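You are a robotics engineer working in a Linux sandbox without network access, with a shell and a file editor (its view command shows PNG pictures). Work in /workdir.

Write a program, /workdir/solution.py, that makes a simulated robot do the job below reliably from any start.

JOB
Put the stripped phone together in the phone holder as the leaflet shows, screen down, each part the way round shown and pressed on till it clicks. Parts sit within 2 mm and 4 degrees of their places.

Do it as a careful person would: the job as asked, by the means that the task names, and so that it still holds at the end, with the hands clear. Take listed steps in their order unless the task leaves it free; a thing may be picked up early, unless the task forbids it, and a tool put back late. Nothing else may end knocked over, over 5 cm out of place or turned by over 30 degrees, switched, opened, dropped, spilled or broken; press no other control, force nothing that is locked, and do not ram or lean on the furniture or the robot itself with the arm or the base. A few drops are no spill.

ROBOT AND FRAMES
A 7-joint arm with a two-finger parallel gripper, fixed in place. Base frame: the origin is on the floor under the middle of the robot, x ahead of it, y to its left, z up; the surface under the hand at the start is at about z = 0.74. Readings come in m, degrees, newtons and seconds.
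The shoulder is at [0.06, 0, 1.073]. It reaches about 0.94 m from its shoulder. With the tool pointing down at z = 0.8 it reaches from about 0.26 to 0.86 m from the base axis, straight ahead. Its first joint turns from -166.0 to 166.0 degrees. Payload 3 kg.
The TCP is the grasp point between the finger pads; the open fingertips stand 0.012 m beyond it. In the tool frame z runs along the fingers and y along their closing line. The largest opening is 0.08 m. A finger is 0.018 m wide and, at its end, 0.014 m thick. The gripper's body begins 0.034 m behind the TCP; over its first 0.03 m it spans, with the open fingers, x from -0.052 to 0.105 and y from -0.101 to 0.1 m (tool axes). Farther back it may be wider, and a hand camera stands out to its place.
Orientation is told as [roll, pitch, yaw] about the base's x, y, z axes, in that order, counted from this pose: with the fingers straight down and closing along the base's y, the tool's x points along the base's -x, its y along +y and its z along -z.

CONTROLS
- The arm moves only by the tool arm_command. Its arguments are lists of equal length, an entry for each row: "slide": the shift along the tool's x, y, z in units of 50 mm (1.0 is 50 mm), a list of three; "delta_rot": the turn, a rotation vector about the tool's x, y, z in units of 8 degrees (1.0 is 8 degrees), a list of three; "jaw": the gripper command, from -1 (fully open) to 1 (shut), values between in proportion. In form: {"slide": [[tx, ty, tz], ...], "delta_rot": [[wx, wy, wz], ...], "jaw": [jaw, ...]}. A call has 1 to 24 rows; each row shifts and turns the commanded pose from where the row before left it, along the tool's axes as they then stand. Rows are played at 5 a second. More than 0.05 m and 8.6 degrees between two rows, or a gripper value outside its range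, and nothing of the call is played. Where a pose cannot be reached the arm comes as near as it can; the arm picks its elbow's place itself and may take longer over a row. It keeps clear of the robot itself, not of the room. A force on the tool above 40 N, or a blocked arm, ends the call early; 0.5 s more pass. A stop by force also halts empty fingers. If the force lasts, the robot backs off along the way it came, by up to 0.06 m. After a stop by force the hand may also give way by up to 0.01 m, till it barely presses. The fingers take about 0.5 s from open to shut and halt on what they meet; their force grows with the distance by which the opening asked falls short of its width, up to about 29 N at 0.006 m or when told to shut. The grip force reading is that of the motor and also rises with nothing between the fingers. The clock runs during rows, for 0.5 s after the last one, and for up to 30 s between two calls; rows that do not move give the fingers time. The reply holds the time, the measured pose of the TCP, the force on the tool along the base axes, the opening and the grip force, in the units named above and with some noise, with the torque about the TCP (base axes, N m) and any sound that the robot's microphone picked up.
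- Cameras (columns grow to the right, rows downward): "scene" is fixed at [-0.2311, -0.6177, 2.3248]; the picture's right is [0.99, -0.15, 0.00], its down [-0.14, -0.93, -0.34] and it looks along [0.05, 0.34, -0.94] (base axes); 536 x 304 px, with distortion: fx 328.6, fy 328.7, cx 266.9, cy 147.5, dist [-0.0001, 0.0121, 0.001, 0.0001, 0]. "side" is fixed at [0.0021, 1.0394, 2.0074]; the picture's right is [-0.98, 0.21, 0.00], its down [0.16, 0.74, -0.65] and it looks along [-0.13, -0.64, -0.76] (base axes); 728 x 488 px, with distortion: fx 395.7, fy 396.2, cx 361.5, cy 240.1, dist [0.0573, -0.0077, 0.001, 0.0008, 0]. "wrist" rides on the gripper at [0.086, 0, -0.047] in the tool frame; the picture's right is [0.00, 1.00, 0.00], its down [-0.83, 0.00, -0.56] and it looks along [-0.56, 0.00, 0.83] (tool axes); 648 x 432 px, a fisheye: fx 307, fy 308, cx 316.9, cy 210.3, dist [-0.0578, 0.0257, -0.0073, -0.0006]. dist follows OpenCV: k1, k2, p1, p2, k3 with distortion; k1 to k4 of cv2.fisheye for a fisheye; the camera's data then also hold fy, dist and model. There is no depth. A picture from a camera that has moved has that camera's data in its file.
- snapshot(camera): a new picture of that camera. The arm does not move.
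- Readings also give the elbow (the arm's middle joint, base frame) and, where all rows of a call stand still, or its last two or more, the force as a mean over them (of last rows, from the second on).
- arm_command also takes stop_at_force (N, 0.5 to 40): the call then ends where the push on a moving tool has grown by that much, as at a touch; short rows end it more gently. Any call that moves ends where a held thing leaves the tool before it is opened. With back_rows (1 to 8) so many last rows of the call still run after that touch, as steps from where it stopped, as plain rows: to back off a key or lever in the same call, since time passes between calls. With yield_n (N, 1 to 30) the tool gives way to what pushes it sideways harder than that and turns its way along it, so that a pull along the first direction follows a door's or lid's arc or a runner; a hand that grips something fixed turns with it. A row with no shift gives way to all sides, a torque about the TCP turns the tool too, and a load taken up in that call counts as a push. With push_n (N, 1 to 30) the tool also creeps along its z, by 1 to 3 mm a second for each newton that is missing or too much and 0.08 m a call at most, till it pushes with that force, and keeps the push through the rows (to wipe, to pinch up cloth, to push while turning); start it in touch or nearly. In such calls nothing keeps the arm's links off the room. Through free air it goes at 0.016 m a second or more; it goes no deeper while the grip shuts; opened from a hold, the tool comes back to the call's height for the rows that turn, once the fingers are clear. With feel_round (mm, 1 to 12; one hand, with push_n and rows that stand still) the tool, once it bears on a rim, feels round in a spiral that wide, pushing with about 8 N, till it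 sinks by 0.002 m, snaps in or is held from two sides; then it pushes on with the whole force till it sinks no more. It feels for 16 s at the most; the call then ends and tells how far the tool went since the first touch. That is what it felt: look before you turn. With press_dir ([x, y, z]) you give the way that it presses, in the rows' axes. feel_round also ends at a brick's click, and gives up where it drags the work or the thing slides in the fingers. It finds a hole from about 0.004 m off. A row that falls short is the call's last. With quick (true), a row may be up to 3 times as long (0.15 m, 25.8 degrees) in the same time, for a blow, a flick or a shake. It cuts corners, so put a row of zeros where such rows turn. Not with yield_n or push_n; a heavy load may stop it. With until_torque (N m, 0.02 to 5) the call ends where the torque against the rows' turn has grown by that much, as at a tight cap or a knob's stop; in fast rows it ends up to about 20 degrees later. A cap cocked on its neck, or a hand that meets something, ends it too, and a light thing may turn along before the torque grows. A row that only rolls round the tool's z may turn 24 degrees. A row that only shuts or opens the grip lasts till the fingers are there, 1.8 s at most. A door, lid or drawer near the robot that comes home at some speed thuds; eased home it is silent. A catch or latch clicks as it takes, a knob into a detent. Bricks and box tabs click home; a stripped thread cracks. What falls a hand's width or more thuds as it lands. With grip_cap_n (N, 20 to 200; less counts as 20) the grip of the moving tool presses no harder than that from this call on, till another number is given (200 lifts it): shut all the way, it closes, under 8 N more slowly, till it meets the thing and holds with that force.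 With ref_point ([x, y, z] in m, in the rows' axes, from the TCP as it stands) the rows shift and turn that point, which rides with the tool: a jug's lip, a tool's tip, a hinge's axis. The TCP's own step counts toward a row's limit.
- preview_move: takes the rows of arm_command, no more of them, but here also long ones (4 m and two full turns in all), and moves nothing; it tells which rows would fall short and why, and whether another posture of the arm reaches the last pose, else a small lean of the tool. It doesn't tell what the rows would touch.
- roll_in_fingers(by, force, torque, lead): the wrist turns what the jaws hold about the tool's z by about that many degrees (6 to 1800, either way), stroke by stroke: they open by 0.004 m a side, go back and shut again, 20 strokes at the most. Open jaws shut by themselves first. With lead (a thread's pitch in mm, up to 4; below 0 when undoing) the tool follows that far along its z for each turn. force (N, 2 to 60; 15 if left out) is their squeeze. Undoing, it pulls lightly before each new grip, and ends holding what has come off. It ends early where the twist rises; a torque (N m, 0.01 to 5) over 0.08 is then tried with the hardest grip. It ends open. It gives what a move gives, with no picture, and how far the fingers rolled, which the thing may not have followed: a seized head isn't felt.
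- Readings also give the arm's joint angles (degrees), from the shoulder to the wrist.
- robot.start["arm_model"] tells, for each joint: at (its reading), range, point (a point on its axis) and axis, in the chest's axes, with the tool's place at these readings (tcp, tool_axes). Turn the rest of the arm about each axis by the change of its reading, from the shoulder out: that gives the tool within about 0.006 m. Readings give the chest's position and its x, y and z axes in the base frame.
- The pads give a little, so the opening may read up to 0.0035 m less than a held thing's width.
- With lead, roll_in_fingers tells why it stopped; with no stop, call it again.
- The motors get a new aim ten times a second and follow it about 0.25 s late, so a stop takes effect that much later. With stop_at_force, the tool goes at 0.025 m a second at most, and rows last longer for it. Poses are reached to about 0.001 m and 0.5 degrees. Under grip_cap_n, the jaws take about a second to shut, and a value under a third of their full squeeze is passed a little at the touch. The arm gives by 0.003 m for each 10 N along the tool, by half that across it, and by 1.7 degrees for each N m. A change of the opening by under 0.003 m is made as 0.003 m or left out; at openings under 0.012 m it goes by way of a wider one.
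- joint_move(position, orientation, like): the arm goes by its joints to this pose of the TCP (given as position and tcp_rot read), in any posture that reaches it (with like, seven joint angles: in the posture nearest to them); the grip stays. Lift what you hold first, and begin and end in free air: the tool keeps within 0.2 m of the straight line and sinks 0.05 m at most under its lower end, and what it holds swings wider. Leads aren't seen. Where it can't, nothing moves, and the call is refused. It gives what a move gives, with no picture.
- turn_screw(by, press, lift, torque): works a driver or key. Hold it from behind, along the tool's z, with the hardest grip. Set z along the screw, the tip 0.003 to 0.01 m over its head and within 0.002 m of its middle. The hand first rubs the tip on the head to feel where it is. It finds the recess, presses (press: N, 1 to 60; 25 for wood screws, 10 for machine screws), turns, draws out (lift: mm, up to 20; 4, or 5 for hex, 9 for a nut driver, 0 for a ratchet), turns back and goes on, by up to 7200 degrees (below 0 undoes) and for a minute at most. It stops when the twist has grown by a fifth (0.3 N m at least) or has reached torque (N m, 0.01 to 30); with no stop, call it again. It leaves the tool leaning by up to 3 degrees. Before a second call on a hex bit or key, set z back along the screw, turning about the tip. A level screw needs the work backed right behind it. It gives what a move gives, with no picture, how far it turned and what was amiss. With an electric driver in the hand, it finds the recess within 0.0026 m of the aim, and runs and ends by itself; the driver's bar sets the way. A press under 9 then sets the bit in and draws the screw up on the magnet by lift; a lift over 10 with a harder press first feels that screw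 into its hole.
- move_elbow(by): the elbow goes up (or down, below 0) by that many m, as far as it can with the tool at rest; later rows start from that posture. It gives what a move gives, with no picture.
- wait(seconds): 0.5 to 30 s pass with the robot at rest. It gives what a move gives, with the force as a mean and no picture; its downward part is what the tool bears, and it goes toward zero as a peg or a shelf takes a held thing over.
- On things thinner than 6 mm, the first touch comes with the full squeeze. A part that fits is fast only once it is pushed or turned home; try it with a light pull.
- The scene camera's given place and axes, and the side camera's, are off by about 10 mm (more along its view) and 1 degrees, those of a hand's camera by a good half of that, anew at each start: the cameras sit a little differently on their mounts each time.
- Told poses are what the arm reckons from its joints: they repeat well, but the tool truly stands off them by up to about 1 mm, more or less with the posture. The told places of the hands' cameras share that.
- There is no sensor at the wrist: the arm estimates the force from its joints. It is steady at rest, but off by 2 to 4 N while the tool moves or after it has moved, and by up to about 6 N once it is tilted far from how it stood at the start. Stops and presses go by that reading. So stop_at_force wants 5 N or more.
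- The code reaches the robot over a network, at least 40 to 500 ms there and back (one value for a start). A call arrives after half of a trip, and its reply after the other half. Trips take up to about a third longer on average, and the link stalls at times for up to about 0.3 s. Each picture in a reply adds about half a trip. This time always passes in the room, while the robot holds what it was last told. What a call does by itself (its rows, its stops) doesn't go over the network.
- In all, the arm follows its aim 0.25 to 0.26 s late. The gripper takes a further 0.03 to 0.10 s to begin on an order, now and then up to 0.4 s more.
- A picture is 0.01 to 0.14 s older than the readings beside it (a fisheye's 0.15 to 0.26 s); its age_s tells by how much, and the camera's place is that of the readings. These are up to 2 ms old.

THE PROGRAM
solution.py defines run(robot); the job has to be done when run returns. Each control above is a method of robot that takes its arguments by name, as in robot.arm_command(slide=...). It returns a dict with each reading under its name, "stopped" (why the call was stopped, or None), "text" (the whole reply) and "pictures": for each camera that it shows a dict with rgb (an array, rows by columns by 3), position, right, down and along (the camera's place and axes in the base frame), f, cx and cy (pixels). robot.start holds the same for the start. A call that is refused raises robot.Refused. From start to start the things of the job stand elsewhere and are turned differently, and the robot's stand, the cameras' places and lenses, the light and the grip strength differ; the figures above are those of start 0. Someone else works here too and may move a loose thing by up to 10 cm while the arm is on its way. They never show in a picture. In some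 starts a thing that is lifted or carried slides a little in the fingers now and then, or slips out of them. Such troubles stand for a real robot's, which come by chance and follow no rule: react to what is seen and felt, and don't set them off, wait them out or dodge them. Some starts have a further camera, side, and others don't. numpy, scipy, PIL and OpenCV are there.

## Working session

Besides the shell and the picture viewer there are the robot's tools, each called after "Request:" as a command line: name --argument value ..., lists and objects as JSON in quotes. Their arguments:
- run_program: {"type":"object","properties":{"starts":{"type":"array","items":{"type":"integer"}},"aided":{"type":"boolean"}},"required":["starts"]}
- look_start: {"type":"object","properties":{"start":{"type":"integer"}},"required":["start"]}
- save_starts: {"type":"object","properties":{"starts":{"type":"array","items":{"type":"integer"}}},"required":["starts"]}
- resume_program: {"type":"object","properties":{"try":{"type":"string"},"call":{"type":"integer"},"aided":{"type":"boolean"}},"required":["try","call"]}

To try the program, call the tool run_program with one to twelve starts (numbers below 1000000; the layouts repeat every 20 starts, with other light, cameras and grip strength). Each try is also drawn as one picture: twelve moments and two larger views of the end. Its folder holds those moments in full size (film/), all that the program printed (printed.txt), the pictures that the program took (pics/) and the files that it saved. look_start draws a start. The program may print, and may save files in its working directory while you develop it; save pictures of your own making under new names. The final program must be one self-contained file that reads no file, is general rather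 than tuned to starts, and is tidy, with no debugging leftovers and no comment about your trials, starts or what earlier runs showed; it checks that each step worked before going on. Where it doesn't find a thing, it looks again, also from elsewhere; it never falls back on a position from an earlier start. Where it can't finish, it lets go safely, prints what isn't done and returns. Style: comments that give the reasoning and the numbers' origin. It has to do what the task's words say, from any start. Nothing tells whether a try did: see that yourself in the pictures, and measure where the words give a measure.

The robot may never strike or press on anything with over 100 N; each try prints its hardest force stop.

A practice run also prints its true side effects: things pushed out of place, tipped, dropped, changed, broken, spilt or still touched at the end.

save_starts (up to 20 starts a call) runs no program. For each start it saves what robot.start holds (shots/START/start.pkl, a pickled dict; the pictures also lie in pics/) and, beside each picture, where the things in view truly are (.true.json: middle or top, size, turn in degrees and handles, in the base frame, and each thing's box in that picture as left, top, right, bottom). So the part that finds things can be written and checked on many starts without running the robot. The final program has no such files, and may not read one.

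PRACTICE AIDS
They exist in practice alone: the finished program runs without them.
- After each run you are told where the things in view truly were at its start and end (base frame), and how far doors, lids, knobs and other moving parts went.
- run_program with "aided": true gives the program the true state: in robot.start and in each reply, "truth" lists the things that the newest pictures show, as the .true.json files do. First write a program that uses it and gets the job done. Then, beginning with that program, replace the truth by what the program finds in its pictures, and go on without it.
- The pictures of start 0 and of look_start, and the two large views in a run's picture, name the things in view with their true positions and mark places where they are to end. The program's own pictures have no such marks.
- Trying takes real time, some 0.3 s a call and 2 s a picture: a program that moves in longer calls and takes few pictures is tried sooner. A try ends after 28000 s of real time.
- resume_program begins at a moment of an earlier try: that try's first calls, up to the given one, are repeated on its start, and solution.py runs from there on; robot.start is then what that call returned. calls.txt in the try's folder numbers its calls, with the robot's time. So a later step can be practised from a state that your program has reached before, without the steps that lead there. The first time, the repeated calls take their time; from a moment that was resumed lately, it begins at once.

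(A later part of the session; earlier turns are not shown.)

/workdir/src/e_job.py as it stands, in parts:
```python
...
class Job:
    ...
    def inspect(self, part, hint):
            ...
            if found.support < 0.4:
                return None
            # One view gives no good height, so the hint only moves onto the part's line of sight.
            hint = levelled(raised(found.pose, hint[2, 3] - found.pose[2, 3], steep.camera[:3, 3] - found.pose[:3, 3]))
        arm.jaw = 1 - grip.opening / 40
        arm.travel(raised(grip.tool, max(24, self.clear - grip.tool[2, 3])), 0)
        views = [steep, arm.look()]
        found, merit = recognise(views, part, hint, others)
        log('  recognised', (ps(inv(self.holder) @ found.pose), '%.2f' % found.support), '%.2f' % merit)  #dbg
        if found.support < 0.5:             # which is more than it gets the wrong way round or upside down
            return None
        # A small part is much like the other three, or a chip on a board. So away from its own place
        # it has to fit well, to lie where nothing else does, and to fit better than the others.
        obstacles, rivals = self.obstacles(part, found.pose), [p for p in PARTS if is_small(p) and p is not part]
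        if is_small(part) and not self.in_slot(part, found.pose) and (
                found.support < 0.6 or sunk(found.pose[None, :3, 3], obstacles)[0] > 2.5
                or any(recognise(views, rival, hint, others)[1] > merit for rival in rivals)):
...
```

```bash
cd /workdir && cat src/c_vision.py
```

```text
# --------------------------------------------------------------------------------------
# Seeing: a template search in a plan view gives rough poses; fitting the model's edges to
# those of the picture makes them exact and tells how well the model explains the picture.
# --------------------------------------------------------------------------------------

def covers(shape, x, y, shrink):
    radius = np.where(x < shape.x, *shape.radii)
    a, b = np.abs(x - shape.x) - shape.w / 2 + radius, np.abs(y - shape.y) - shape.h / 2 + radius
    depth = radius - np.hypot(np.maximum(a, 0), np.maximum(b, 0)) - np.minimum(np.maximum(a, b), 0)
    return (depth > shrink) & (depth < shape.wall)


def cast(things, origin, rays, shrink=0.0, pitch=0.4):
    """How far each ray goes till it meets one of the (shapes, pose) things, and the colour there."""
    depth, colour = np.full(len(rays), np.inf), np.full((len(rays), 3), np.nan)
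    for shapes, where in things:
        o, d = apply(inv(where), origin), rays @ where[:3, :3]
        for s in shapes:
            slices = np.linspace(s.top, s.low, min(int(np.ceil((s.top - s.low) / pitch)), 20) + 1)
            t = (slices[:, None] - o[..., 2]) / np.where(np.abs(d[:, 2]) < 1e-9, 1e-9, d[:, 2])
            t[(t < 0) | ~covers(s, o[..., 0] + t * d[:, 0], o[..., 1] + t * d[:, 1], shrink)] = np.inf
            first = t.min(0)
            nearer = np.isfinite(first) & (first <= depth + 1e-6)       # a later mark paints over
            depth[nearer] = first[nearer]
            colour[nearer] = np.where(t.argmin(0)[nearer, None] == 0, s.colour, s.side)
    return depth, colour


def sunk(points, things):
    """How deep each point lies under the tops of the things; below 0 if it is above them."""
    return 100 - cast(things, points + (0, 0, 100), np.tile([0.0, 0.0, -1.0], (len(points), 1)), -0.7, np.inf)[0]


def outline(shape, step):
    """Points round a shape, about a step apart, and their outward normals."""
    points, normals = [], []
    for sx in SIGNS:
        radius = shape.radii[int(sx > 0)]
        keep_off = max(radius, min(0.7, shape.w / 2, shape.h / 2))      # sharp corners blur
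        for sy in SIGNS:
            corner = np.array([shape.w / 2, shape.h / 2])
            for axis in (0, 1):
                length = corner[axis] - keep_off
                count = int(np.ceil(length / step - 0.2))
                for k in range(count):
                    p, n = corner.copy(), np.zeros(2)
                    p[axis], n[1 - axis] = (k + 0.5) / count * length, 1
                    points.append(p * (sx, sy))
                    normals.append(n * (sx, sy))
            count = int(np.ceil(radius * np.pi / 2 / step)) if radius > 1.5 or radius == shape.w / 2 else 0
            for k in range(count):
                angle = (k + 0.5) / count * np.pi / 2
                n = np.array([np.cos(angle), np.sin(angle)])
                points.append((corner - radius + radius * n) * (sx, sy))
                normals.append(n * (sx, sy))
    return np.reshape(points, (-1, 2)) + (shape.x, shape.y), np.reshape(normals, (-1, 2))


def rims(shapes, pixel):
    """Points on the upper and lower rims of all shapes that pixels of this size resolve, their
    normals, and for each the number of the first shape of its kind."""
    points, normals, kinds = [], [], []
    sizes = [(s.w, s.h) for s in shapes]
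    for s in shapes:
        if min(s.w, s.h) < 2 * pixel:
            continue
        p, n = outline(s, min(2.5 * pixel * max(1.0, (s.w + s.h) / 40) ** 0.5, max(1.0, (s.w + s.h) / 8)))
        for z in {s.top, s.low}:
            points.append(np.c_[p, np.full(len(p), z)])
            normals.append(np.c_[n, np.zeros(len(p))])
            kinds.append(np.full(len(p), sizes.index((s.w, s.h))))
    return np.vstack(points), np.vstack(normals), np.concatenate(kinds)


# Edges of a model as a view should show them: points in the thing's axes, their pixels, the way
# across the edge, how the colour changes that way (zero if unknown), and each point's share.
Edges = namedtuple('Edges', 'points pixels across change share')


def contrast(slope, change):
    """How steeply the colour changes the expected way, or any way where none is expected."""
    return np.where(change.any(-1), np.sum(slope * change, -1), norm(slope, axis=-1))


class View:
    """A picture of the wrist camera, with the camera's pose and the hand as it stood."""

    def __init__(self, picture, tool, opening, mount):
        self.rgb = picture['rgb'].astype(np.float32)
        self.focus = np.array([picture['f'], picture['fy']])
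        self.middle = np.array([picture['cx'], picture['cy']])
        self.dist = picture['dist']
        self.tool, self.camera = tool, tool @ mount
        self.hand = hand_shapes(opening), tool

    def project(self, points, camera=None):
        p = apply(inv(self.camera if camera is None else camera), points)
        off_axis = np.maximum(np.hypot(p[..., 0], p[..., 1]), 1e-9)
        angle = np.arctan2(off_axis, p[..., 2])
        bent = angle * np.polyval([*self.dist[3::-1], 1.0], np.minimum(angle, 1.4) ** 2)
        return p[..., :2] * (bent / off_axis)[..., None] * self.focus + self.middle

    def within(self, pixels):
        """Inside the picture and the fisheye's circle, which closes in one focal length out."""
        size = np.array(self.rgb.shape[1::-1])
        return np.all((pixels > 4) & (pixels < size - 5), -1) & (norm(pixels - self.middle, axis=-1) < self.focus[0])

    def shows(self, points):
        eye = self.camera[:3, 3]
        hidden = cast([self.hand], eye, unit(points - eye))[0] < norm(points - eye, axis=1)
        return self.within(self.project(points)) & ~hidden

    def pixel_size(self, point):
        return norm(point - self.camera[:3, 3]) / self.focus[0]

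    def sample(self, pixels, image=None):
        pixels = pixels.astype(np.float32)
        return cv2.remap(self.rgb if image is None else image, pixels[..., 0], pixels[..., 1],
                         cv2.INTER_CUBIC, borderMode=cv2.BORDER_REPLICATE)

    def plan(self, plane, half, step):
        """The square of a plane within half of its origin, as seen from straight above."""
        ticks = np.arange(-half, half + 1) * step
        x, y = np.meshgrid(ticks, ticks)
        blur = max(0.3, 0.4 * step / self.pixel_size(plane[:3, 3]))     # against aliasing
        pixels = self.project(apply(plane, np.dstack([x, y, 0 * x])))
        return self.sample(pixels, cv2.GaussianBlur(self.rgb, (0, 0), blur))

    def expect(self, shapes, where, others=()):
        """The edges that a thing at that pose would show, among other things and the hand."""
        eye, size = self.camera[:3, 3], self.pixel_size(where[:3, 3])
        local, normals, kinds = rims(shapes, size)
        points, normals = apply(where, local), normals @ where[:3, :3].T
        rays, tangents = unit(points - eye), np.cross(where[:3, 2], normals)
        sideways = unit(np.cross(tangents, rays))
        sideways *= np.sign(np.sum(sideways * normals, 1))[:, None]
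        things = [*others, (shapes, where), self.hand]

        def beside(pixels, things):
            return cast(things, eye, unit(points + pixels * size * sideways - eye))[1]

        inner, outer = beside(-0.8, things), beside(0.8, things)
        change, pixels = np.nan_to_num(outer - inner), self.project(points)
        keep = (self.within(pixels) & (cast(things, eye, rays, 0.1)[0] > norm(points - eye, axis=1) - 0.3)
                & np.isnan(beside(-3, [self.hand])[:, 0]) & np.isnan(beside(3, [self.hand])[:, 0])
                & ((np.isnan(inner[:, 0]) != np.isnan(outer[:, 0])) | (norm(change, axis=1) > 40)))
        across = unit(self.project(points + 0.1 * tangents) - pixels)[:, ::-1] * (-1, 1)
        across *= np.sign(np.sum(across * (self.project(points + 0.1 * sideways) - pixels), 1))[:, None]
        share = np.bincount(kinds[keep])[kinds[keep]] ** -0.5           # so that marks count beside a long outline
        return Edges(local[keep], pixels[keep], across[keep], unit(change[keep]), share)

    def measure(self, edges, reach):
        """Finds the edges in the picture, up to reach pixels off: where, how surely, and the bright side."""
        # Colour profiles across the edge, in quarter pixels, averaged over three along it.
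        offsets = np.arange(-reach - 2, reach + 2.01, 0.25)
        line = edges.pixels[:, None] + offsets[:, None] * edges.across[:, None]
        profile = sum(self.sample(line + k * edges.across[:, None, ::-1] * (-1, 1)) for k in (-1, 0, 1)) / 3
        slope = 4 * gaussian_filter1d(profile, 2.8, axis=1, order=1, mode='nearest')
        strength = contrast(slope, edges.change[:, None])

        # Of the peaks the strongest wins, a near one before a far one.
        before, here, after = strength[:, 7:-9], strength[:, 8:-8], strength[:, 9:-7]
        merit = np.where((here >= before) & (here > after), here, 0) / (1 + (offsets[8:-8] / reach) ** 2)
        pick = np.arange(len(merit)), merit.argmax(1)
        a, b, c, seen = before[pick], here[pick], after[pick], slope[:, 8:-8][pick]
        found = offsets[8:-8][pick[1]] + 0.125 * np.clip((a - c) / np.minimum(a - 2 * b + c, -1e-6), -1, 1)
        agreement = np.clip((b / np.maximum(norm(seen, axis=1), 1e-6) - 0.4) / 0.3, 0, 1)
        weight = np.clip((b - 3) / 7, 0, 1) * agreement * (merit[pick] > 0)     # grain alone gives about 3
        return edges.pixels + found[:, None] * edges.across, weight, np.sign(seen.sum(1))


def sweep(views, shapes, where, moves, others=()):
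    """Returns the pose near where whose edges the views show best.

    moves are the farthest shifts and turns to try, a row of six each. Blends of them are drawn at
    random; then, round by round, the best twentieth is kept and new ones are strewn closer to it.
    """
    moves = np.array([m for m in moves if np.any(m)], float)
    seen = []
    for view in views:
        edges = view.expect(shapes, where, others)
        edges = Edges(*(column[::len(column) // 100 + 1] for column in edges))     # a hundred points will do
        if len(edges.points):
            seen.append((view, edges, np.gradient(cv2.GaussianBlur(view.rgb, (0, 0), 0.8), axis=(0, 1))))
    if not seen:
        return where

    def merit(blends):
        six = blends @ moves
        turns, total = Rotation.from_rotvec(six[:, 3:], degrees=True).as_matrix(), -0.01 * norm(blends, axis=1)
        for view, edges, (down, right) in seen:
            pixels = view.project(edges.points @ turns.transpose(0, 2, 1) + six[:, None, :3], inv(where) @ view.camera)
            slope = view.sample(pixels, right) * edges.across[:, :1] + view.sample(pixels, down) * edges.across[:, 1:]
            strength = contrast(slope, edges.change)
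            total += strength / (np.abs(strength) + 12) @ edges.share / edges.share.sum()
        return total

    rng = np.random.default_rng(0)
    blends = rng.uniform(-1, 1, (200 * max(1, len(moves) - 2) ** 2, len(moves)))
    for spread in (0.25, 0.18, 0.12, 0.08, 0.05, 0.03):
        best = blends[np.argsort(-merit(blends))[:len(blends) // 20]]
        blends = np.repeat(best, 19, 0)
        blends = np.vstack([best, np.clip(blends + rng.normal(0, spread, blends.shape), -1, 1)])
    return where @ nudge(blends[0] @ moves)


Fit = namedtuple('Fit', 'pose support')


def fit(shapes, where, views, slack, others=(), prior=None, reach=2.5):
    """Fits a thing's pose to the edges in the views, starting at where.

    slack says how far (x, y, z, then the turns about them) it may be from the prior pose. A seventh
    unknown is how far bright areas bleed into dark ones. support is the share of edges found.
    """
    prior = where if prior is None else prior
    spread = np.r_[slack, 0.3]
    free = np.flatnonzero(spread)
    x = np.r_[gap(prior, where) * (spread[:6] > 0), 0.0]

    def misses(x):
        place = prior @ nudge(x[:6])
        return np.concatenate([np.sum((v.project(apply(place, e.points)) - found) * e.across, 1) - x[6] * bright
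                               for v, e, found, _, bright in seen])

    for reach in np.geomspace(reach, 1.5, 2 + int(np.log(reach / 1.5) / 0.6)):
        expected = [v.expect(shapes, prior @ nudge(x[:6]), others) for v in views]
        seen = [(v, e, *v.measure(e, reach)) for v, e in zip(views, expected) if len(e.points)]
        if not seen:
            return Fit(where, 0.0)
        weight, miss = np.concatenate([entry[3] for entry in seen]), misses(x)
        rates = np.column_stack([(misses(x + 1e-3 * np.eye(7)[k]) - miss) / 1e-3 for k in free])
        step = np.zeros(len(free))
        for k in range(10):                 # outliers count less and less; a point is good to 0.5 px
            trust = weight / (1 + ((miss + rates @ step) / max(0.35, 0.6 * reach * 0.7 ** k)) ** 2) / 0.5 ** 2
            normal = rates.T @ (rates * trust[:, None]) + np.diag(spread[free] ** -2.0)
            step = -np.linalg.solve(normal, rates.T @ (trust * miss) + x[free] / spread[free] ** 2)
        x[free] += step
    good = weight * np.clip(2 - np.abs(misses(x)) / 0.5, 0, 1)
    return Fit(prior @ nudge(x[:6]), np.average(good, weights=np.concatenate([e.share for e in expected])))


def search(view, shapes, ground, about, radius, swing=180.0, keep=3):
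    """The likeliest poses of a thing on a ground of that colour, as (likeness, pose), best first.

    It is sought in the plane of the pose about, within radius of it and turned by up to swing.
    On a mixed ground, given as None, only the pattern of its top counts.
    """
    body = shapes[0]
    size, top = max(body.w, body.h), np.median([s.top for s in shapes])
    pixel = view.pixel_size(about[:3, 3])
    step = max(0.7 * pixel, size / 60)
    margin, ground = (-1.5 * step, body.colour) if ground is None else (2 + size / 25, ground)
    nx, ny = (int((side / 2 + margin) / step + 0.5) for side in (body.w, body.h))
    x, y = np.meshgrid(*((np.arange(2 * (2 * n + 1)) - 2 * n - 0.5) * step / 2 for n in (nx, ny)))
    grid, window = np.c_[x.ravel(), y.ravel(), np.full(x.size, top)], (2 * nx + 1, 2 * ny + 1)

    def template(where):
        """The thing as the camera would see it there, brought into the plane of its top."""
        eye = apply(inv(where), view.camera[:3, 3])
        colours = cast([(shapes, np.eye(4))], eye, unit(grid - eye), pitch=step)[1]
        image = np.where(np.isnan(colours), ground, colours).reshape(*x.shape, 3).astype(np.float32)
        image = cv2.resize(cv2.GaussianBlur(image, (0, 0), max(1.0, 1.7 * pixel / step)), window, interpolation=cv2.INTER_AREA)
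        image -= image.mean((0, 1))
        return image / norm(image)

    span = int(radius / step)
    half = span + int(np.hypot(nx, ny)) + 2
    plan = view.plan(about @ pose(z=top), half, step)
    count = int(np.ceil(swing / np.degrees(3 * step / size)))           # the ends move by 1.5 steps
    off = np.hypot(*np.meshgrid(*[np.arange(-span, span + 1)] * 2)) > span + 0.5
    hits = []
    for yaw in np.linspace(-swing, swing, 2 * count + 1)[int(swing == 180):]:
        turned, turn = about @ pose(yaw=yaw), pose(yaw=yaw)[:2, :2]
        image = cv2.warpAffine(plan, np.c_[turn, half - turn @ (span + nx, span + ny)],
                               (2 * (span + nx) + 1, 2 * (span + ny) + 1), flags=cv2.WARP_INVERSE_MAP | cv2.INTER_LINEAR)
        variance = (cv2.blur(image * image, window) - cv2.blur(image, window) ** 2).sum(2)[ny:-ny, nx:-nx]
        # Normalised correlation, with a floor under the variance so that plain ground scores low.
        likeness = cv2.matchTemplate(image, template(turned), cv2.TM_CCORR) / np.sqrt(np.prod(window) * (variance + 300))
        likeness[off] = -1
        for _ in range(keep + 2):
            _, best, _, at = cv2.minMaxLoc(likeness)
            hits.append((best, turned @ pose(*(np.array(at) - span) * step)))
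            cv2.circle(likeness, at, min(nx, ny), -1, -1)
    chosen = []
    for best, where in sorted(hits, key=lambda hit: -hit[0]):
        if best < 0.2 or len(chosen) == keep:
            break
        if not any(norm(gap(other, where)[:2]) < min(body.w, body.h) / 2 and abs(gap(other, where)[5]) < 45
                   for _, other in chosen) and view.shows(apply(where, [[0, 0, top]]))[0]:
            chosen.append((best, where))
    return chosen


def locate_holder(view, about, radius, swing, slack):
    """The best fit of the holder near a pose, or None if the view doesn't show it."""
    moves = np.diag((5, 5, 0, 0, 0, 6))                                 # how rough the search leaves it
    fits = [fit(HOLDER, sweep([view], HOLDER, where, moves), [view], slack, reach=7.5)
            for _, where in search(view, HOLDER, MAT, about, radius, swing)]
    return max((f for f in fits if f.support > 0.65), key=lambda f: f.support, default=None)


def sightings(view, part, hint):
    """The likeliest poses of a part near a hint, on whatever ground is round it."""
    plan = view.plan(hint, 20, (length_of(part) + 20) / 40)
    ground = np.median(np.vstack([plan[0], plan[-1], plan[:, 0], plan[:, -1]]), axis=0)
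    if is_small(part):                      # 16 mm keeps off its like, which lies 42 mm away on the rest
        return search(view, part.shapes, ground, hint, 16, part.period / 2, keep=2)
    return [hit for colour in (ground, None) for hit in search(view, part.shapes, colour, hint, 35, keep=2)]


def recognise(views, part, hint, others):
    """Fits a part near a level hint to a steep view and any further ones. Returns the best fit,
    and a merit by which it can be compared with other parts in the same place."""
    body, hits = part.shapes[0], sightings(views[0], part, hint)
    loose, turn = 1.5 + length_of(part) / 40, 6 if part.period else 0

    def best(rise, give):
        fits = [Fit(hint, 0.0)]
        for _, where in hits:
            # One view leaves the distance open, so the part may lie anywhere along its line of sight.
            sight = unit(apply(inv(where), views[0].camera[:3, 3]))
            pitch, roll = np.minimum(35, np.degrees(rise / np.array([body.w, body.h])))
            where = sweep(views, part.shapes, where, [*np.diag((loose, loose, 0, roll, pitch, turn)), (*14 * sight, 0, 0, 0)], others)
            found = fit(part.shapes, where, views, (3, 3, 3, give, give, turn), others, reach=3)
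            # Sunk into other things it would have hardly any edges left to miss.
            if np.median(sunk(apply(found.pose, rims([body], 1)[0]), others)) < 1.2:
                fits.append(found)
        return max(fits, key=lambda f: f.support)

    found = best(0, 0.3)
    # A part that has fallen may lean on something, one end up to 26 mm above the other. The tilt
    # of a small one hardly shows, so there it is only believed if a level fit fails.
    if found.support < (0.55 if is_small(part) else 0.85 if len(views) > 1 else 0.65):
        leaning = best(26, 4)
        if leaning.support > found.support + 0.05:
            found = leaning
    return found, found.support + max((likeness for likeness, _ in hits), default=0)


def track(view, part, held, wide):
    """Fits the part between the fingers; the fit's pose is in tool axes.

    Closing pads let it ride up by 2 mm and roll by 8 degrees, but don't shift it along the tool's x.
    With wide it is also sought where a slide along the pads may have taken it. The camera can't
    tell whether a small part went along x or z, so for these all of a slide is put down to z.
    """
    expected, small = view.tool @ held, is_small(part)
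    axes = np.kron(np.eye(2), held[:3, :3])             # turns moves in tool axes into the part's
    slack = np.abs(np.array([0.3, 1, 2, 4, 2, 0.5]) @ axes)
    found = fit(part.shapes, sweep([view], part.shapes, expected, np.diag((0, 1, 2.5, 8, 0, 0)) @ axes), [view], slack, prior=expected)
    if wide:
        moves = np.diag((0, 1, 5, 8, 0, 0) if small else (8, 1, 4, 5, 8, 0)) @ axes
        slid = fit(part.shapes, sweep([view], part.shapes, expected, moves), [view], slack)
        if slid.support > found.support + 0.1:
            found = slid
    return found._replace(pose=inv(view.tool) @ found.pose)
```

```bash
cd /workdir && cat dev/build.py dev/h_log.py dev/h_y.py dev/brief.sh dev/sub.py; ls dev runs
```

```text
import glob,sys,re
t=''.join(open(f).read() for f in sorted(glob.glob('/workdir/src/*.py')))
clean=''.join(l for l in t.splitlines(True) if not l.rstrip().endswith('#dbg'))
open('/workdir/dev/prog.py','w').write(clean)
if len(sys.argv)>1:
    if sys.argv[1]=='-': open('/workdir/solution.py','w').write(clean)
    else: open('/workdir/solution.py','w').write(t+''.join(open(f).read() for f in sys.argv[1:]))


# ======================= development harness =======================
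import pickle as _pk, time as _time, traceback as _tb, sys as _sys
np.set_printoptions(precision=2, suppress=True, linewidth=200)
_LOG = open('log.txt', 'w'); _META = []; _T0 = _time.time()
def log(*a): print(*a, file=_LOG); _LOG.flush()
def ps(m): return '[%.1f %.1f %.1f | %.1f %.1f %.1f]' % (*m[:3, 3], *Rotation.from_matrix(m[:3, :3]).as_euler('xyz', degrees=True)[::-1])
class _Robot:
    def __init__(s, r): s.r = r; s.start = r.start; s.Refused = r.Refused; s.n = 0; s.truth = r.start.get('truth'); s.known = {}; s.note(s.truth)
    def note(s, truth):
        for t in truth or []:
            if 'size' not in t or any(k in t['name'] for k in ('thumb','plug','controller')): continue
            new = (tuple(np.round(1e3 * np.array(t['centre']))), t['yaw'], t['tilt']); old = s.known.get(t['name'])
            if old and (norm(np.subtract(new[0], old[0])) > 0.5 or new[1:] != old[1:]): log('      truth', t['name'], [int(v) for v in new[0]], new[1:])
            s.known[t['name']] = new
    def __getattr__(s, name):
        def call(**kw):
            s.n += 1; r = getattr(s.r, name)(**kw)
            if name == 'snapshot': s.truth = r.get('truth'); s.note(s.truth)
            extra = [l for l in r['text'].split('\n') if l.split(':')[0] not in ('t','position','tcp_rot','force','moment','grip_width','grip_force','joint angles','elbow','chest position','chest axes','stops so far','mean force') and not l.startswith('joints allow')]
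            if name != 'snapshot' and extra: log('      #%d %s: %s' % (s.n, name, ' | '.join(extra)))
            return r
        return call
_look = Arm.look
def _look2(s):
    v = _look(s); v.n = s.robot.n
    _META.append(dict(n=s.robot.n, tool=s.here, opening=s.opening, mount=s.mount, truth=s.robot.truth, label=s.__dict__.pop('label', _sys._getframe(2 if _sys._getframe(1).f_code.co_name == 'look_at' else 1).f_code.co_name), part=_STATE.get('part'), extra=s.__dict__.pop('extra', _STATE['job'].state(_STATE['P']) if 'job' in _STATE else {})))
    _pk.dump(_META, open('meta.pkl', 'wb')); return v
Arm.look = _look2
_STATE = {}
_mp = Job.mount_part
def _mp2(s, part):
    _STATE.update(part=part.name, P=part, job=s); return _mp(s, part)
Job.mount_part = _mp2
_print = print
def print(*a, **k): _print(*a, **k) if k or str(a[0]).startswith(('EXC', 'Stopped', 'The phone')) else None
_run = run
def run(robot):
    robot = _Robot(robot)
    try: _run(robot)
    except Exception: log(_tb.format_exc()); print('EXC', _tb.format_exc().splitlines()[-1])
    log('calls', robot.n, 'time %.0f' % (_time.time() - _T0))
KEY={'frame':'phone frame','headphone module':'headphone','earpiece':'earpiece','coin motor':'coin','main board':'main board','camera':'square camera','charging board':'charging board','inner cover':'inner cover','loudspeaker':'loudspeaker','battery':'battery','back shell':'back shell'}
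_F = {}
_place, _lower, _look_at = Job.place, Job.lower, Job.look_at
ATTEMPTS = 7
def _open_at(j, poses, k):
    arm = j.arm; rows = []
    if k > 18: arm.play(poses[:k - 18]); poses = poses[k - 18:]; k = 18
    for t in poses[:k + 3]: rows.append(gap(arm.aim, t)); arm.aim = t
    rows = np.array(rows); op = 1 - min(80, arm.opening + 5) / 40
    arm.reply = arm.robot.arm_command(slide=(rows[:, :3] / 50).tolist(), delta_rot=(rows[:, 3:] / 8).tolist(), jaw=[arm.jaw] * (k + 1) + [op] * (len(rows) - k - 1))
    arm.jaw = op; arm.aim = arm.here
    log('  injected at', ps(inv(j.holder) @ arm.here @ j.held))
    raise Trouble('INJECTED drop')
def _place2(j, part, before):
    arm, rng = j.arm, _F['rng']
    if _F.get('fault') == 'drop':
        _F['fault'] = None
        target = raised(j.seat(part) @ inv(j.held), 20); poses = []; aim = arm.aim
        def fake(p, **k): poses.extend(p); arm.aim = p[-1]
        arm.play = fake; top = max(j.clear, target[2, 3])
        arm.go(raised(aim, top - aim[2, 3]), still=0); arm.go(raised(target, top - target[2, 3]), still=0); poses += [poses[-1]] * 3
        del arm.play; arm.aim = aim
        _open_at(j, poses, int(rng.integers(0, len(poses) - 2)))
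    return _place(j, part, before)
def _look_at2(j, point, distance, *a):
    if distance == 180 and j.floor: raise GiveUp('not found in the first overviews')
    return _look_at(j, point, distance, *a)
Job.place, Job.look_at = _place2, _look_at2
def _run(robot):
    j = Job(robot); arm = j.arm; j.find_holder(); j.calibrate()
    _F['rng'] = rng = np.random.default_rng(int(abs(robot.start['position'][0]) * 1e4 + robot.start['pictures']['wrist']['rgb'].sum()))
    fails = 0
    for part in PARTS:
        fault = _F['fault'] = None if is_small(part) else 'drop'; n = robot.n
        try: j.mount_part(part); out = 'ok' if arm.clicked or part is PARTS[0] else 'ok-unclicked'
        except GiveUp as e:
            out = 'FAILED %s' % e; fails += 1
        t = [v for k, v in robot.known.items() if KEY[part.name] in k]
        if fault or out != 'ok': log('OUTCOME %-16s %-4s calls %d-%d %s %s' % (part.name, fault, n, robot.n, out, (list(map(int, t[0][0])), *t[0][1:]) if t and out != "ok" else ""))
        if out.startswith('FAILED'):
            with suppress(Trouble): j.let_go(part)
            if part is PARTS[0] or fails > 1 or t and norm(np.subtract(t[0][0], j.holder[:3, 3])) < 90: break
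            j.done.append(part)
    arm.go(raised(arm.aim, 100))
# brief.sh RUN : outcome lines with their troubles
for d in /workdir/runs/$1_*; do echo "$(basename $d): $(grep -c 'RESULT.*True' $d/log.txt) clicks; $(tail -1 $d/log.txt); $(grep ^holder $d/log.txt | cut -c7-140)"
awk '/^====/{t="";p=$2" "$3} /TROUBLE/{s=$0; sub(/ *TROUBLE /,"",s); sub(/the arm stopped: stopped in row [0-9]*: /,"",s); sub(/; the commanded.*one/,"",s); sub(/it has to be taken anew/,"anew",s); sub(/INJECTED drop/,"inj",s); t=t" | "substr(s,1,60)} /^OUTCOME/{print "  " substr($0,9) t; t=""} /RESULT.*True/{if(t!="" && '${2:-0}'){print "  " p t; t=""}}' $d/log.txt; done
def sub(p,*pairs):
    p='/workdir/src/'+p; t=open(p).read()
    for a,b in pairs:
        assert t.count(a)==1,(t.count(a),a)
        t=t.replace(a,b)
    open(p,'w').write(t)
def between(p,a,b,new):
    p='/workdir/src/'+p; t=open(p).read(); i=t.index(a); j=t.index(b,i) if b else len(t)
    open(p,'w').write(t[:i]+new+t[j:])
dev:
base.py
base2.py
brief.sh
build.py
cam.py
d1.py
d2.py
d3.py
ed.py
ex1.py
ex2.py
ex3.py
ex4.py
ex5.py
fit.py
h_data.py
h_log.py
h_state.py
h_x.py
h_y.py
layouts.py
mkres.py
off.py
prog.py
rec.py
sheet.py
src_v1
src_v2
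sub.py
t1.py
t10.py
t11.py
t12.py
t2.py
t3.py
t4.py
t5.py
t6.py
t7.py
t8.py
t9.py
ta.py
tc.py
tc2.py

runs:
002_start0
003_start0
004_start0
005_start0
006_start0
007_start0
008_start0
009_start0
010_start0
011_start0
012_start0
013_start11
013_start17
014_start21
014_start22
014_start24
014_start29
014_start34
014_start36
014_start38
014_start40
015_start0
015_start1
015_start14
015_start17
015_start2
015_start9
016_start9
017_start9
018_start9
019_start10
019_start12
019_start13
019_start15
019_start18
019_start19
019_start3
019_start4
019_start5
019_start6
019_start7
019_start8
020_start7
021_start7
022_start7
023_start7
024_start7
025_start7
026_start7
027_start10
027_start3
027_start4
027_start5
027_start6
028_start12
028_start18
028_start8
028_start9
029_start3
029_start4
029_start5
029_start6
030_start100
030_start101
030_start102
030_start111
030_start113
030_start114
030_start116
030_start117
030_start12
030_start18
030_start8
030_start9
031_start120
031_start121
031_start122
031_start123
031_start124
031_start125
031_start126
031_start127
031_start128
031_start129
032_start129
032_start130
032_start131
032_start132
032_start133
032_start134
032_start135
032_start136
032_start137
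032_start138
```

```bash
cd /workdir && for d in runs/031_* runs/032_*; do awk -v d=$(basename $d) '/^====/{p=$2" "$3} (p=="main board"||p=="charging board"){ if($1=="recognised"||$1=="again"){r=$0} if($1=="grip"){g=$0} if($1=="descent"){e=$0} if($1=="gripped"){ n[p]++; if(n[p]>1) {gsub(/ +/," ",r); gsub(/ +/," ",g); sub(/.*descent/,"",e); m=split(e,a," "); print d, substr(p,1,4), substr(r,1,70), "|", substr(g,1,60), "|", e, "|", $0}}}' $d/log.txt; done | sed 's/recognised//; s/opening//; s/_start/ /; s/  */ /g' | awk '{print substr($0,1,270)}' | grep '^032' | head -60
```

```text
032 129 main again [-176.0 -27.5 10.5 | -8.1 -0.5 -13.4] 0.74 | grip 270 [0.0 0.0 -1.0 | -90.0 0.0 0.0] 37.8 False | 17.8:0 15.3:1 13.0:1 10.8:1 7.6:1 5.6:1 3.5:1 0.3:1 0.3:1 [-0.06 0.1 -0.24] | gripped 29.0 of 29.8, 18 N, load 0
032 129 main again [0.3 -104.5 0.5 | 0.4 0.0 0.1] 0.85 | grip 180 [-0.0 0.0 -1.0 | 180.0 0.0 0.0] 61.0 True | 17.8:0 14.6:1 12.6:0 10.6:0 7.5:0 5.6:1 2.3:0 0.3:1 0.3:1 [-0.31 -0.27 -0.33] | gripped 52.2 of 53.0, 18 N, load 3
032 129 char again [-133.8 -51.6 4.0 | -12.8 -0.1 0.2] 0.71 | grip 180 [0.0 0.0 -1.0 | 180.0 0.0 0.0] 51.5 True s | 17.7:0 15.1:0 13.0:1 9.9:0 7.8:1 4.7:1 2.7:1 0.3:2 [ 0.07 0.08 -0.31] | gripped 43.0 of 43.5, 18 N, load 1
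032 130 main again [-214.7 -6.1 3.3 | -12.4 -0.2 -0.3] 0.75 | grip 180 [0.0 0.0 -1.0 | 180.0 0.0 0.0] 61.0 True s | 17.4:-0 15.5:0 12.2:-1 9.7:-1 7.6:1 5.1:1 2.2:2 1.1:3 1.1:3 [-0.33 0.59 -1.06] | gripped 52.2 of 53.0, 18 N, load 4
032 130 char ('[17.1 -4.1 20.9 | -1.6 -0.2 0.1]', '0.65') 1.55 | grip 180 [0.0 -3.0 -0.9 | 180.0 0.0 -4.0] 57.5 True | 17.7:1 14.6:1 12.2:1 9.9:2 7.7:2 4.7:1 2.6:2 -0.2:3 [ 0.55 -1.25 -0.47] | gripped 41.6 of 43.5, 14 N, load 2
032 130 char ('[49.8 5.8 24.3 | -0.8 0.5 4.4]', '0.56') 1.41 | grip 180 [0.0 0.0 -1.0 | 180.0 0.0 4.0] 51.5 False | 17.1:-1 15.3:1 11.9:-0 9.9:-0 6.8:0 4.8:-1 2.5:1 1.3:3 [ 0.17 1.56 -1.36] | gripped 41.4 of 43.5, 14 N, load 4
032 130 char ('[47.2 4.0 23.4 | -4.7 -1.0 3.9]', '0.59') 1.44 | grip 180 [0.0 0.0 -0.6 | 180.0 0.0 4.0] 51.5 True s | 17.6:-2 15.1:-0 12.7:-1 10.8:-1 7.7:-0 5.6:-2 3.0:-2 2.1:3 [-0.29 1.28 -2.19] | gripped 36.8 of 43.5, 20 N, load 4
032 130 char ('[50.8 1.1 22.1 | 0.1 -0.0 -0.0]', '0.59') 1.40 | grip 180 [-0.0 -0.0 0.5 | 180.0 0.0 0.0] 51.5 True | 17.5:-0 15.4:0 12.3:1 10.0:-0 8.2:0 4.7:2 2.7:1 0.5:0 [-0.52 -0.67 -0.48] | gripped 41.6 of 43.5, 14 N, load 2
032 130 char again [0.4 -105.7 4.0 | -1.7 -1.3 -0.1] 0.67 | grip 180 [-0.0 0.0 -1.0 | 180.0 0.0 0.0] 51.5 True | 17.9:1 15.3:1 12.1:3 10.1:2 8.0:2 4.7:1 2.6:2 1.9:6 [-0.26 0.63 -2.1 ] | gripped 36.8 of 43.5, 20 N, load 2
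032 131 main again [-111.9 -5.5 4.0 | 10.6 -0.4 0.1] 0.82 | grip 180 [0.0 -0.0 -1.0 | 180.0 0.0 0.0] 61.0 True | 17.1:-1 14.9:1 12.2:0 10.2:2 7.0:-0 5.0:-1 2.7:0 0.5:3 0.5:3 [-0.07 0.14 -0.48] | gripped 52.2 of 53.0, 21 N, load -0
032 131 char again [-45.6 -0.4 26.6 | 23.2 -6.1 1.6] 0.69 | grip 180 [0.0 0.0 -0.8 | 180.0 0.0 0.0] 51.5 False | 17.6:-1 15.4:0 13.0:-1 9.7:-2 7.8:-2 4.7:-2 2.7:-1 0.6:-0 -0.4:-2 [-0.58 0.24 0.36] | gripped 42.9 of 43.5, 21 N, load 0
032 131 char again [-1.1 -104.6 0.1 | -0.1 0.8 0.0] 0.75 | grip 360 [-0.0 -0.0 -1.0 | -0.0 0.0 -0.0] 51.5 True | 18.1:2 14.6:1 12.8:0 9.6:2 7.5:2 5.5:0 2.9:3 0.3:5 [ 0.08 -0.77 -0.32] | gripped 36.9 of 43.5, 20 N, load 1
032 132 main again [-138.5 -38.5 2.3 | 2.9 10.8 -1.2] 0.80 | grip 180 [0.0 0.0 -0.9 | 180.0 0.0 0.0] 61.0 False | 18.0:1 14.9:1 13.2:1 10.0:1 7.8:1 6.0:0 2.5:1 0.6:2 [ 0.21 0.19 -0.62] | gripped 52.1 of 53.0, 18 N, load 3
032 132 main again [0.6 -104.8 -0.7 | 0.1 0.2 -0.1] 0.81 | grip 180 [-0.0 -0.0 -0.4 | 180.0 0.0 0.0] 61.0 True | 17.2:1 14.8:1 11.6:1 9.4:1 7.2:1 5.0:2 1.7:2 0.4:3 [ 0.46 -0.03 -0.38] | gripped 52.1 of 53.0, 18 N, load 3
032 132 char again [21.7 -10.4 21.5 | 0.8 1.5 -3.0] 0.72 | grip 270 [0.0 0.0 -1.0 | -90.0 0.0 0.0] 21.0 False | 17.0:1 14.7:1 12.8:1 9.4:1 7.3:1 4.8:1 2.7:0 1.5:4 [ 0.35 0.24 -1.75] | gripped 11.6 of 13.0, 17 N, load 3
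032 132 char again [-42.1 -102.3 -0.0 | -9.7 1.0 -0.2] 0.70 | grip 360 [-0.0 -0.0 -0.8 | -0.0 0.0 -0.0] 51.5 True | 17.7:0 14.6:1 12.7:0 10.6:1 7.4:1 5.0:-0 2.1:-0 0.5:1 [-0.25 0.24 -0.52] | gripped 42.9 of 43.5, 18 N, load 2
032 133 main again [-108.1 -5.0 -0.3 | -0.9 0.2 0.0] 0.82 | grip 180 [0.0 -0.0 -0.8 | 180.0 0.0 0.0] 61.0 True | 17.2:0 14.8:1 12.7:0 9.5:0 7.5:0 4.9:0 2.5:0 0.6:2 0.6:3 [-0.38 -0.34 -0.58] | gripped 52.1 of 53.0, 19 N, load 1
032 133 char again [-118.9 -16.5 0.0 | -1.4 0.4 -0.1] 0.84 | grip 180 [0.0 -0.0 -1.0 | 180.0 0.0 0.0] 51.5 True | 18.0:0 14.8:1 12.4:1 10.5:1 7.2:2 4.8:1 2.8:1 0.9:4 [ 0.01 0.04 -0.86] | gripped 43.1 of 43.5, 19 N, load 1
032 134 main again [-193.9 -42.0 10.6 | -8.1 -0.1 -15.1] 0.81 | grip 270 [-0.0 0.0 -1.0 | -90.0 0.0 0.0] 37.8 False | 17.8:-0 15.7:0 12.6:-0 10.7:-1 8.9:-0 5.5:0 3.3:0 1.1:0 [ 0.25 0.78 -1.22] | gripped 29.1 of 29.8, 18 N, load -0
032 134 main again [0.5 -104.1 -0.1 | 0.5 -0.0 0.0] 0.86 | grip 180 [0.0 -0.0 -0.9 | 180.0 0.0 0.0] 61.0 True | 17.5:0 15.5:1 12.9:0 10.2:1 7.8:-0 5.7:1 2.2:0 0.6:0 0.5:3 [ 0.45 0.13 -0.46] | gripped 52.3 of 53.0, 18 N, load -0
032 134 char again [-100.4 -38.0 -0.3 | -31.3 0.0 0.2] 0.77 | grip 270 [0.0 -7.6 -0.8 | -90.0 0.0 0.0] 21.0 False | 18.3:1 15.1:-1 13.0:-0 9.7:1 7.6:0 5.2:0 3.2:0 0.6:2 0.6:2 [-0.1 0.02 -0.64] | gripped 12.5 of 13.0, 19 N, load 2
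032 134 char again [0.7 -104.4 0.1 | 0.6 -0.1 -0.2] 0.83 | grip 180 [-0.0 -0.0 -1.0 | 180.0 0.0 0.0] 51.5 True | 17.9:-0 14.7:-0 12.4:-1 10.7:-1 7.2:-1 5.3:-2 2.3:0 0.6:1 [-0.16 -0.64 -0.63] | gripped 42.9 of 43.5, 17 N, load -0
032 134 char again [-4.3 -104.9 0.2 | 0.6 0.1 -0.4] 0.73 | grip 180 [0.0 -0.0 -1.0 | 180.0 0.0 0.0] 51.5 True | 17.9:1 14.5:1 12.7:0 10.3:1 8.1:0 4.7:1 2.8:1 0.6:3 [ 0.37 0.23 -0.74] | gripped 33.8 of 43.5, 0 N, load -0
032 134 char again [-23.2 -105.7 0.0 | 1.0 -0.3 0.1] 0.81 | grip 180 [0.0 -0.0 -1.0 | 180.0 0.0 0.0] 51.5 True | 18.3:-0 15.1:1 13.0:1 9.9:1 7.9:0 5.4:-2 2.9:-0 0.6:1 0.6:2 [-0.21 -0.04 -0.62] | gripped 42.9 of 43.5, 17 N, load 2
032 134 char again [-26.2 -103.9 0.2 | -4.8 0.2 0.2] 0.83 | grip 180 [0.0 -0.0 -1.0 | 180.0 0.0 0.0] 51.5 True | 17.8:-2 15.6:-2 12.3:-1 9.9:-2 7.0:-1 5.2:-1 2.4:-1 0.5:-0 [ 0.25 -0.28 -0.52] | gripped 42.9 of 43.5, 18 N, load 1
032 135 main again [-112.2 5.7 2.5 | -3.9 12.0 -0.2] 0.82 | grip 180 [-0.0 -0.0 -1.0 | 180.0 0.0 0.0] 61.0 Fals | 17.8:-1 15.2:-0 12.8:-0 9.6:-2 7.8:-0 5.7:-0 2.5:-1 0.7:-0 [ 0.19 0.03 -0.72] | gripped 52.1 of 53.0, 18 N, load 1
032 135 main again [-0.6 -105.3 -0.3 | -0.1 0.6 -0.4] 0.79 | grip 180 [0.0 0.0 -0.5 | 180.0 0.0 0.0] 61.0 True s | 17.6:1 15.5:3 12.2:3 10.3:2 7.0:2 5.0:1 2.8:0 0.4:3 [ 0.44 0.16 -0.46] | gripped 52.1 of 53.0, 17 N, load 2
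032 135 char again [-3.2 1.3 20.6 | 9.2 0.4 0.5] 0.73 | grip 180 [9.0 6.0 -0.2 | 180.0 0.0 4.0] 63.5 False | 17.8:-1 15.0:2 12.5:1 10.2:2 7.9:1 4.5:2 2.4:2 0.4:2 0.4:2 [ 0.07 1.64 -0.28] | gripped 35.3 of 43.5, 5 N, load 2
032 135 char again [-2.4 -4.4 20.8 | 9.5 0.3 0.3] 0.73 | grip 180 [4.5 -6.0 -0.9 | 180.0 0.0 -4.0] 63.5 Fals | 17.8:0 14.5:0 12.6:1 10.6:-1 7.3:-0 5.0:1 2.6:0 0.1:2 [-0.3 -1.54 0.02] | gripped 44.2 of 43.5, 11 N, load 2
032 135 char ('[-2.4 -6.5 23.7 | 11.9 0.4 0.1]', '0.63') 1.57 | grip 180 [0.0 -3.0 -1.2 | 180.0 0.0 -4.0] 57.5 True | 17.2:2 14.8:2 12.6:2 10.3:2 7.1:2 5.2:2 2.2:2 0.2:3 0.2:3 [-0.37 -1.48 -0.3 ] | gripped 41.6 of 43.5, 14 N, load 1
032 135 char ('[50.7 5.7 23.6 | 1.4 -1.4 2.7]', '0.74') 1.63 | grip 180 [0.0 3.0 -1.2 | 180.0 0.0 4.0] 57.5 True s | 17.8:0 14.7:-1 12.7:0 10.6:-1 7.4:1 5.2:-1 3.5:4 [-0.24 1.05 -3.57] | gripped 34.0 of 43.5, 0 N, load 2
032 135 char again [49.7 2.4 23.3 | 1.2 -2.2 2.5] 0.63 | grip 360 [0.0 6.0 -1.4 | -0.0 0.0 -4.0] 63.5 True s | 18.3:0 15.2:-1 12.9:-2 10.1:-1 7.8:1 5.8:0 2.7:0 0.8:-0 0.7:-0 [ 0.69 -1.3 -0.69] | gripped 56.1 of 43.5, 17 N, load 2
032 136 main again [-158.4 -6.5 9.8 | 20.1 23.1 -0.1] 0.80 | grip 360 [0.0 -0.0 -1.0 | -0.0 0.0 -0.0] 61.0 False | 17.7:-0 15.3:0 13.1:1 11.2:1 8.7:1 6.7:1 4.1:1 1.6:0 1.7:0 [ 0.6 -0.11 -1.64] | gripped 49.0 of 53.0, 19 N, load 1
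032 136 main again [0.6 -104.7 0.1 | 0.0 0.1 -0.1] 0.84 | grip 180 [-0.0 -0.0 -1.0 | 180.0 0.0 0.0] 61.0 True | 16.7:1 14.7:2 12.5:1 9.5:2 7.4:3 5.0:2 2.2:2 0.4:4 0.4:4 [ 0.55 0.47 -0.53] | gripped 52.2 of 53.0, 19 N, load 2
032 136 char again [-44.3 -5.1 25.8 | 41.8 -10.6 2.5] 0.66 | grip 180 [-0.0 -0.0 -0.2 | 180.0 0.0 3.0] 51.5 Fals | 17.6:2 15.7:2 12.6:2 10.7:3 7.5:1 5.7:1 3.7:1 0.6:1 0.6:1 [ 0.13 1.72 -0.61] | gripped 40.0 of 43.5, 20 N, load 2
032 136 char again [-0.3 -106.6 0.2 | 0.9 -0.7 0.3] 0.77 | grip 180 [-0.0 0.0 -0.9 | 180.0 0.0 0.0] 51.5 True | 18.0:0 14.7:1 12.5:1 9.7:1 7.6:1 5.5:0 2.1:1 0.4:1 [-0.44 -0.29 -0.39] | gripped 42.9 of 43.5, 19 N, load 2
032 136 char again [-31.5 -106.5 0.4 | -9.0 0.1 0.4] 0.84 | grip 180 [-0.0 0.0 -1.0 | 180.0 0.0 0.0] 51.5 True | 17.9:0 15.0:1 12.8:2 10.1:1 8.1:2 4.9:1 3.0:0 0.2:2 0.2:2 [-0.03 -0.08 -0.24] | gripped 42.9 of 43.5, 18 N, load 2
032 136 char again [-12.1 -105.1 -0.6 | 0.1 0.3 -0.0] 0.76 | grip 360 [-0.0 -0.0 -0.5 | -0.0 0.0 0.0] 51.5 True | 17.6:-0 14.7:-1 12.8:-0 10.9:-0 7.5:0 5.5:-0 2.4:-1 0.5:-0 [-0.08 -0.05 -0.45] | gripped 42.9 of 43.5, 18 N, load 1
032 137 main again [-175.3 -8.8 10.2 | 3.1 25.6 -0.7] 0.82 | grip 180 [0.0 -0.0 -1.0 | 180.0 10.0 0.0] 61.0 Fals | 17.8:-0 15.5:-1 13.3:-1 11.2:-1 9.3:-1 6.7:-0 4.8:-1 2.0:-1 2.0:-1 [ 0.12 -0.53 -2.16] | gripped 52.3 of 53.0, 19 N, load 0
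032 137 main again [-0.9 -105.0 -0.5 | -1.7 -0.4 -0.2] 0.80 | grip 360 [-0.0 -0.0 -0.5 | -0.0 0.0 -0.0] 61.0 True | 18.0:-0 14.7:1 12.8:0 9.7:-1 7.4:-1 5.0:-1 2.0:-2 0.4:-1 0.4:-1 [-0.42 -0.03 -0.37] | gripped 52.3 of 53.0, 19 N, load 2
032 137 char again [-118.7 -11.9 -0.3 | -6.9 0.4 0.1] 0.73 | grip 180 [-0.0 0.0 -0.7 | 180.0 0.0 0.0] 51.5 True | 18.1:1 15.5:2 13.3:2 10.4:2 8.3:1 5.1:2 3.2:1 0.7:1 0.7:1 [ 0.12 -0.36 -0.66] | gripped 43.0 of 43.5, 20 N, load 1
032 138 main again [-141.0 -46.2 8.3 | 8.7 16.7 -0.3] 0.81 | grip 180 [-0.0 0.0 -1.0 | 180.0 0.0 -4.0] 61.0 Fals | 17.4:0 15.6:1 12.1:1 10.2:0 7.9:-1 5.7:-1 3.5:0 1.5:2 [-0.23 -1.06 -1.48] | gripped 50.5 of 53.0, 32 N, load -2
032 138 main again [1.5 -104.0 0.1 | 0.1 0.1 -0.0] 0.84 | grip 180 [0.0 0.0 -1.0 | 180.0 0.0 0.0] 61.0 True s | 17.5:-1 15.3:-0 12.8:1 10.9:0 7.6:1 5.8:0 2.4:1 0.3:1 0.3:1 [-0.2 0.27 -0.31] | gripped 52.2 of 53.0, 19 N, load -0
032 138 char again [-140.6 -75.6 4.2 | 5.6 -0.4 0.1] 0.81 | grip 180 [-0.0 -0.0 -1.0 | 180.0 0.0 0.0] 51.5 True | 17.7:0 14.7:1 12.4:1 10.1:2 7.5:2 5.1:2 3.1:2 0.3:3 0.2:3 [-0.03 0.07 -0.3 ] | gripped 42.9 of 43.5, 20 N, load -1
```

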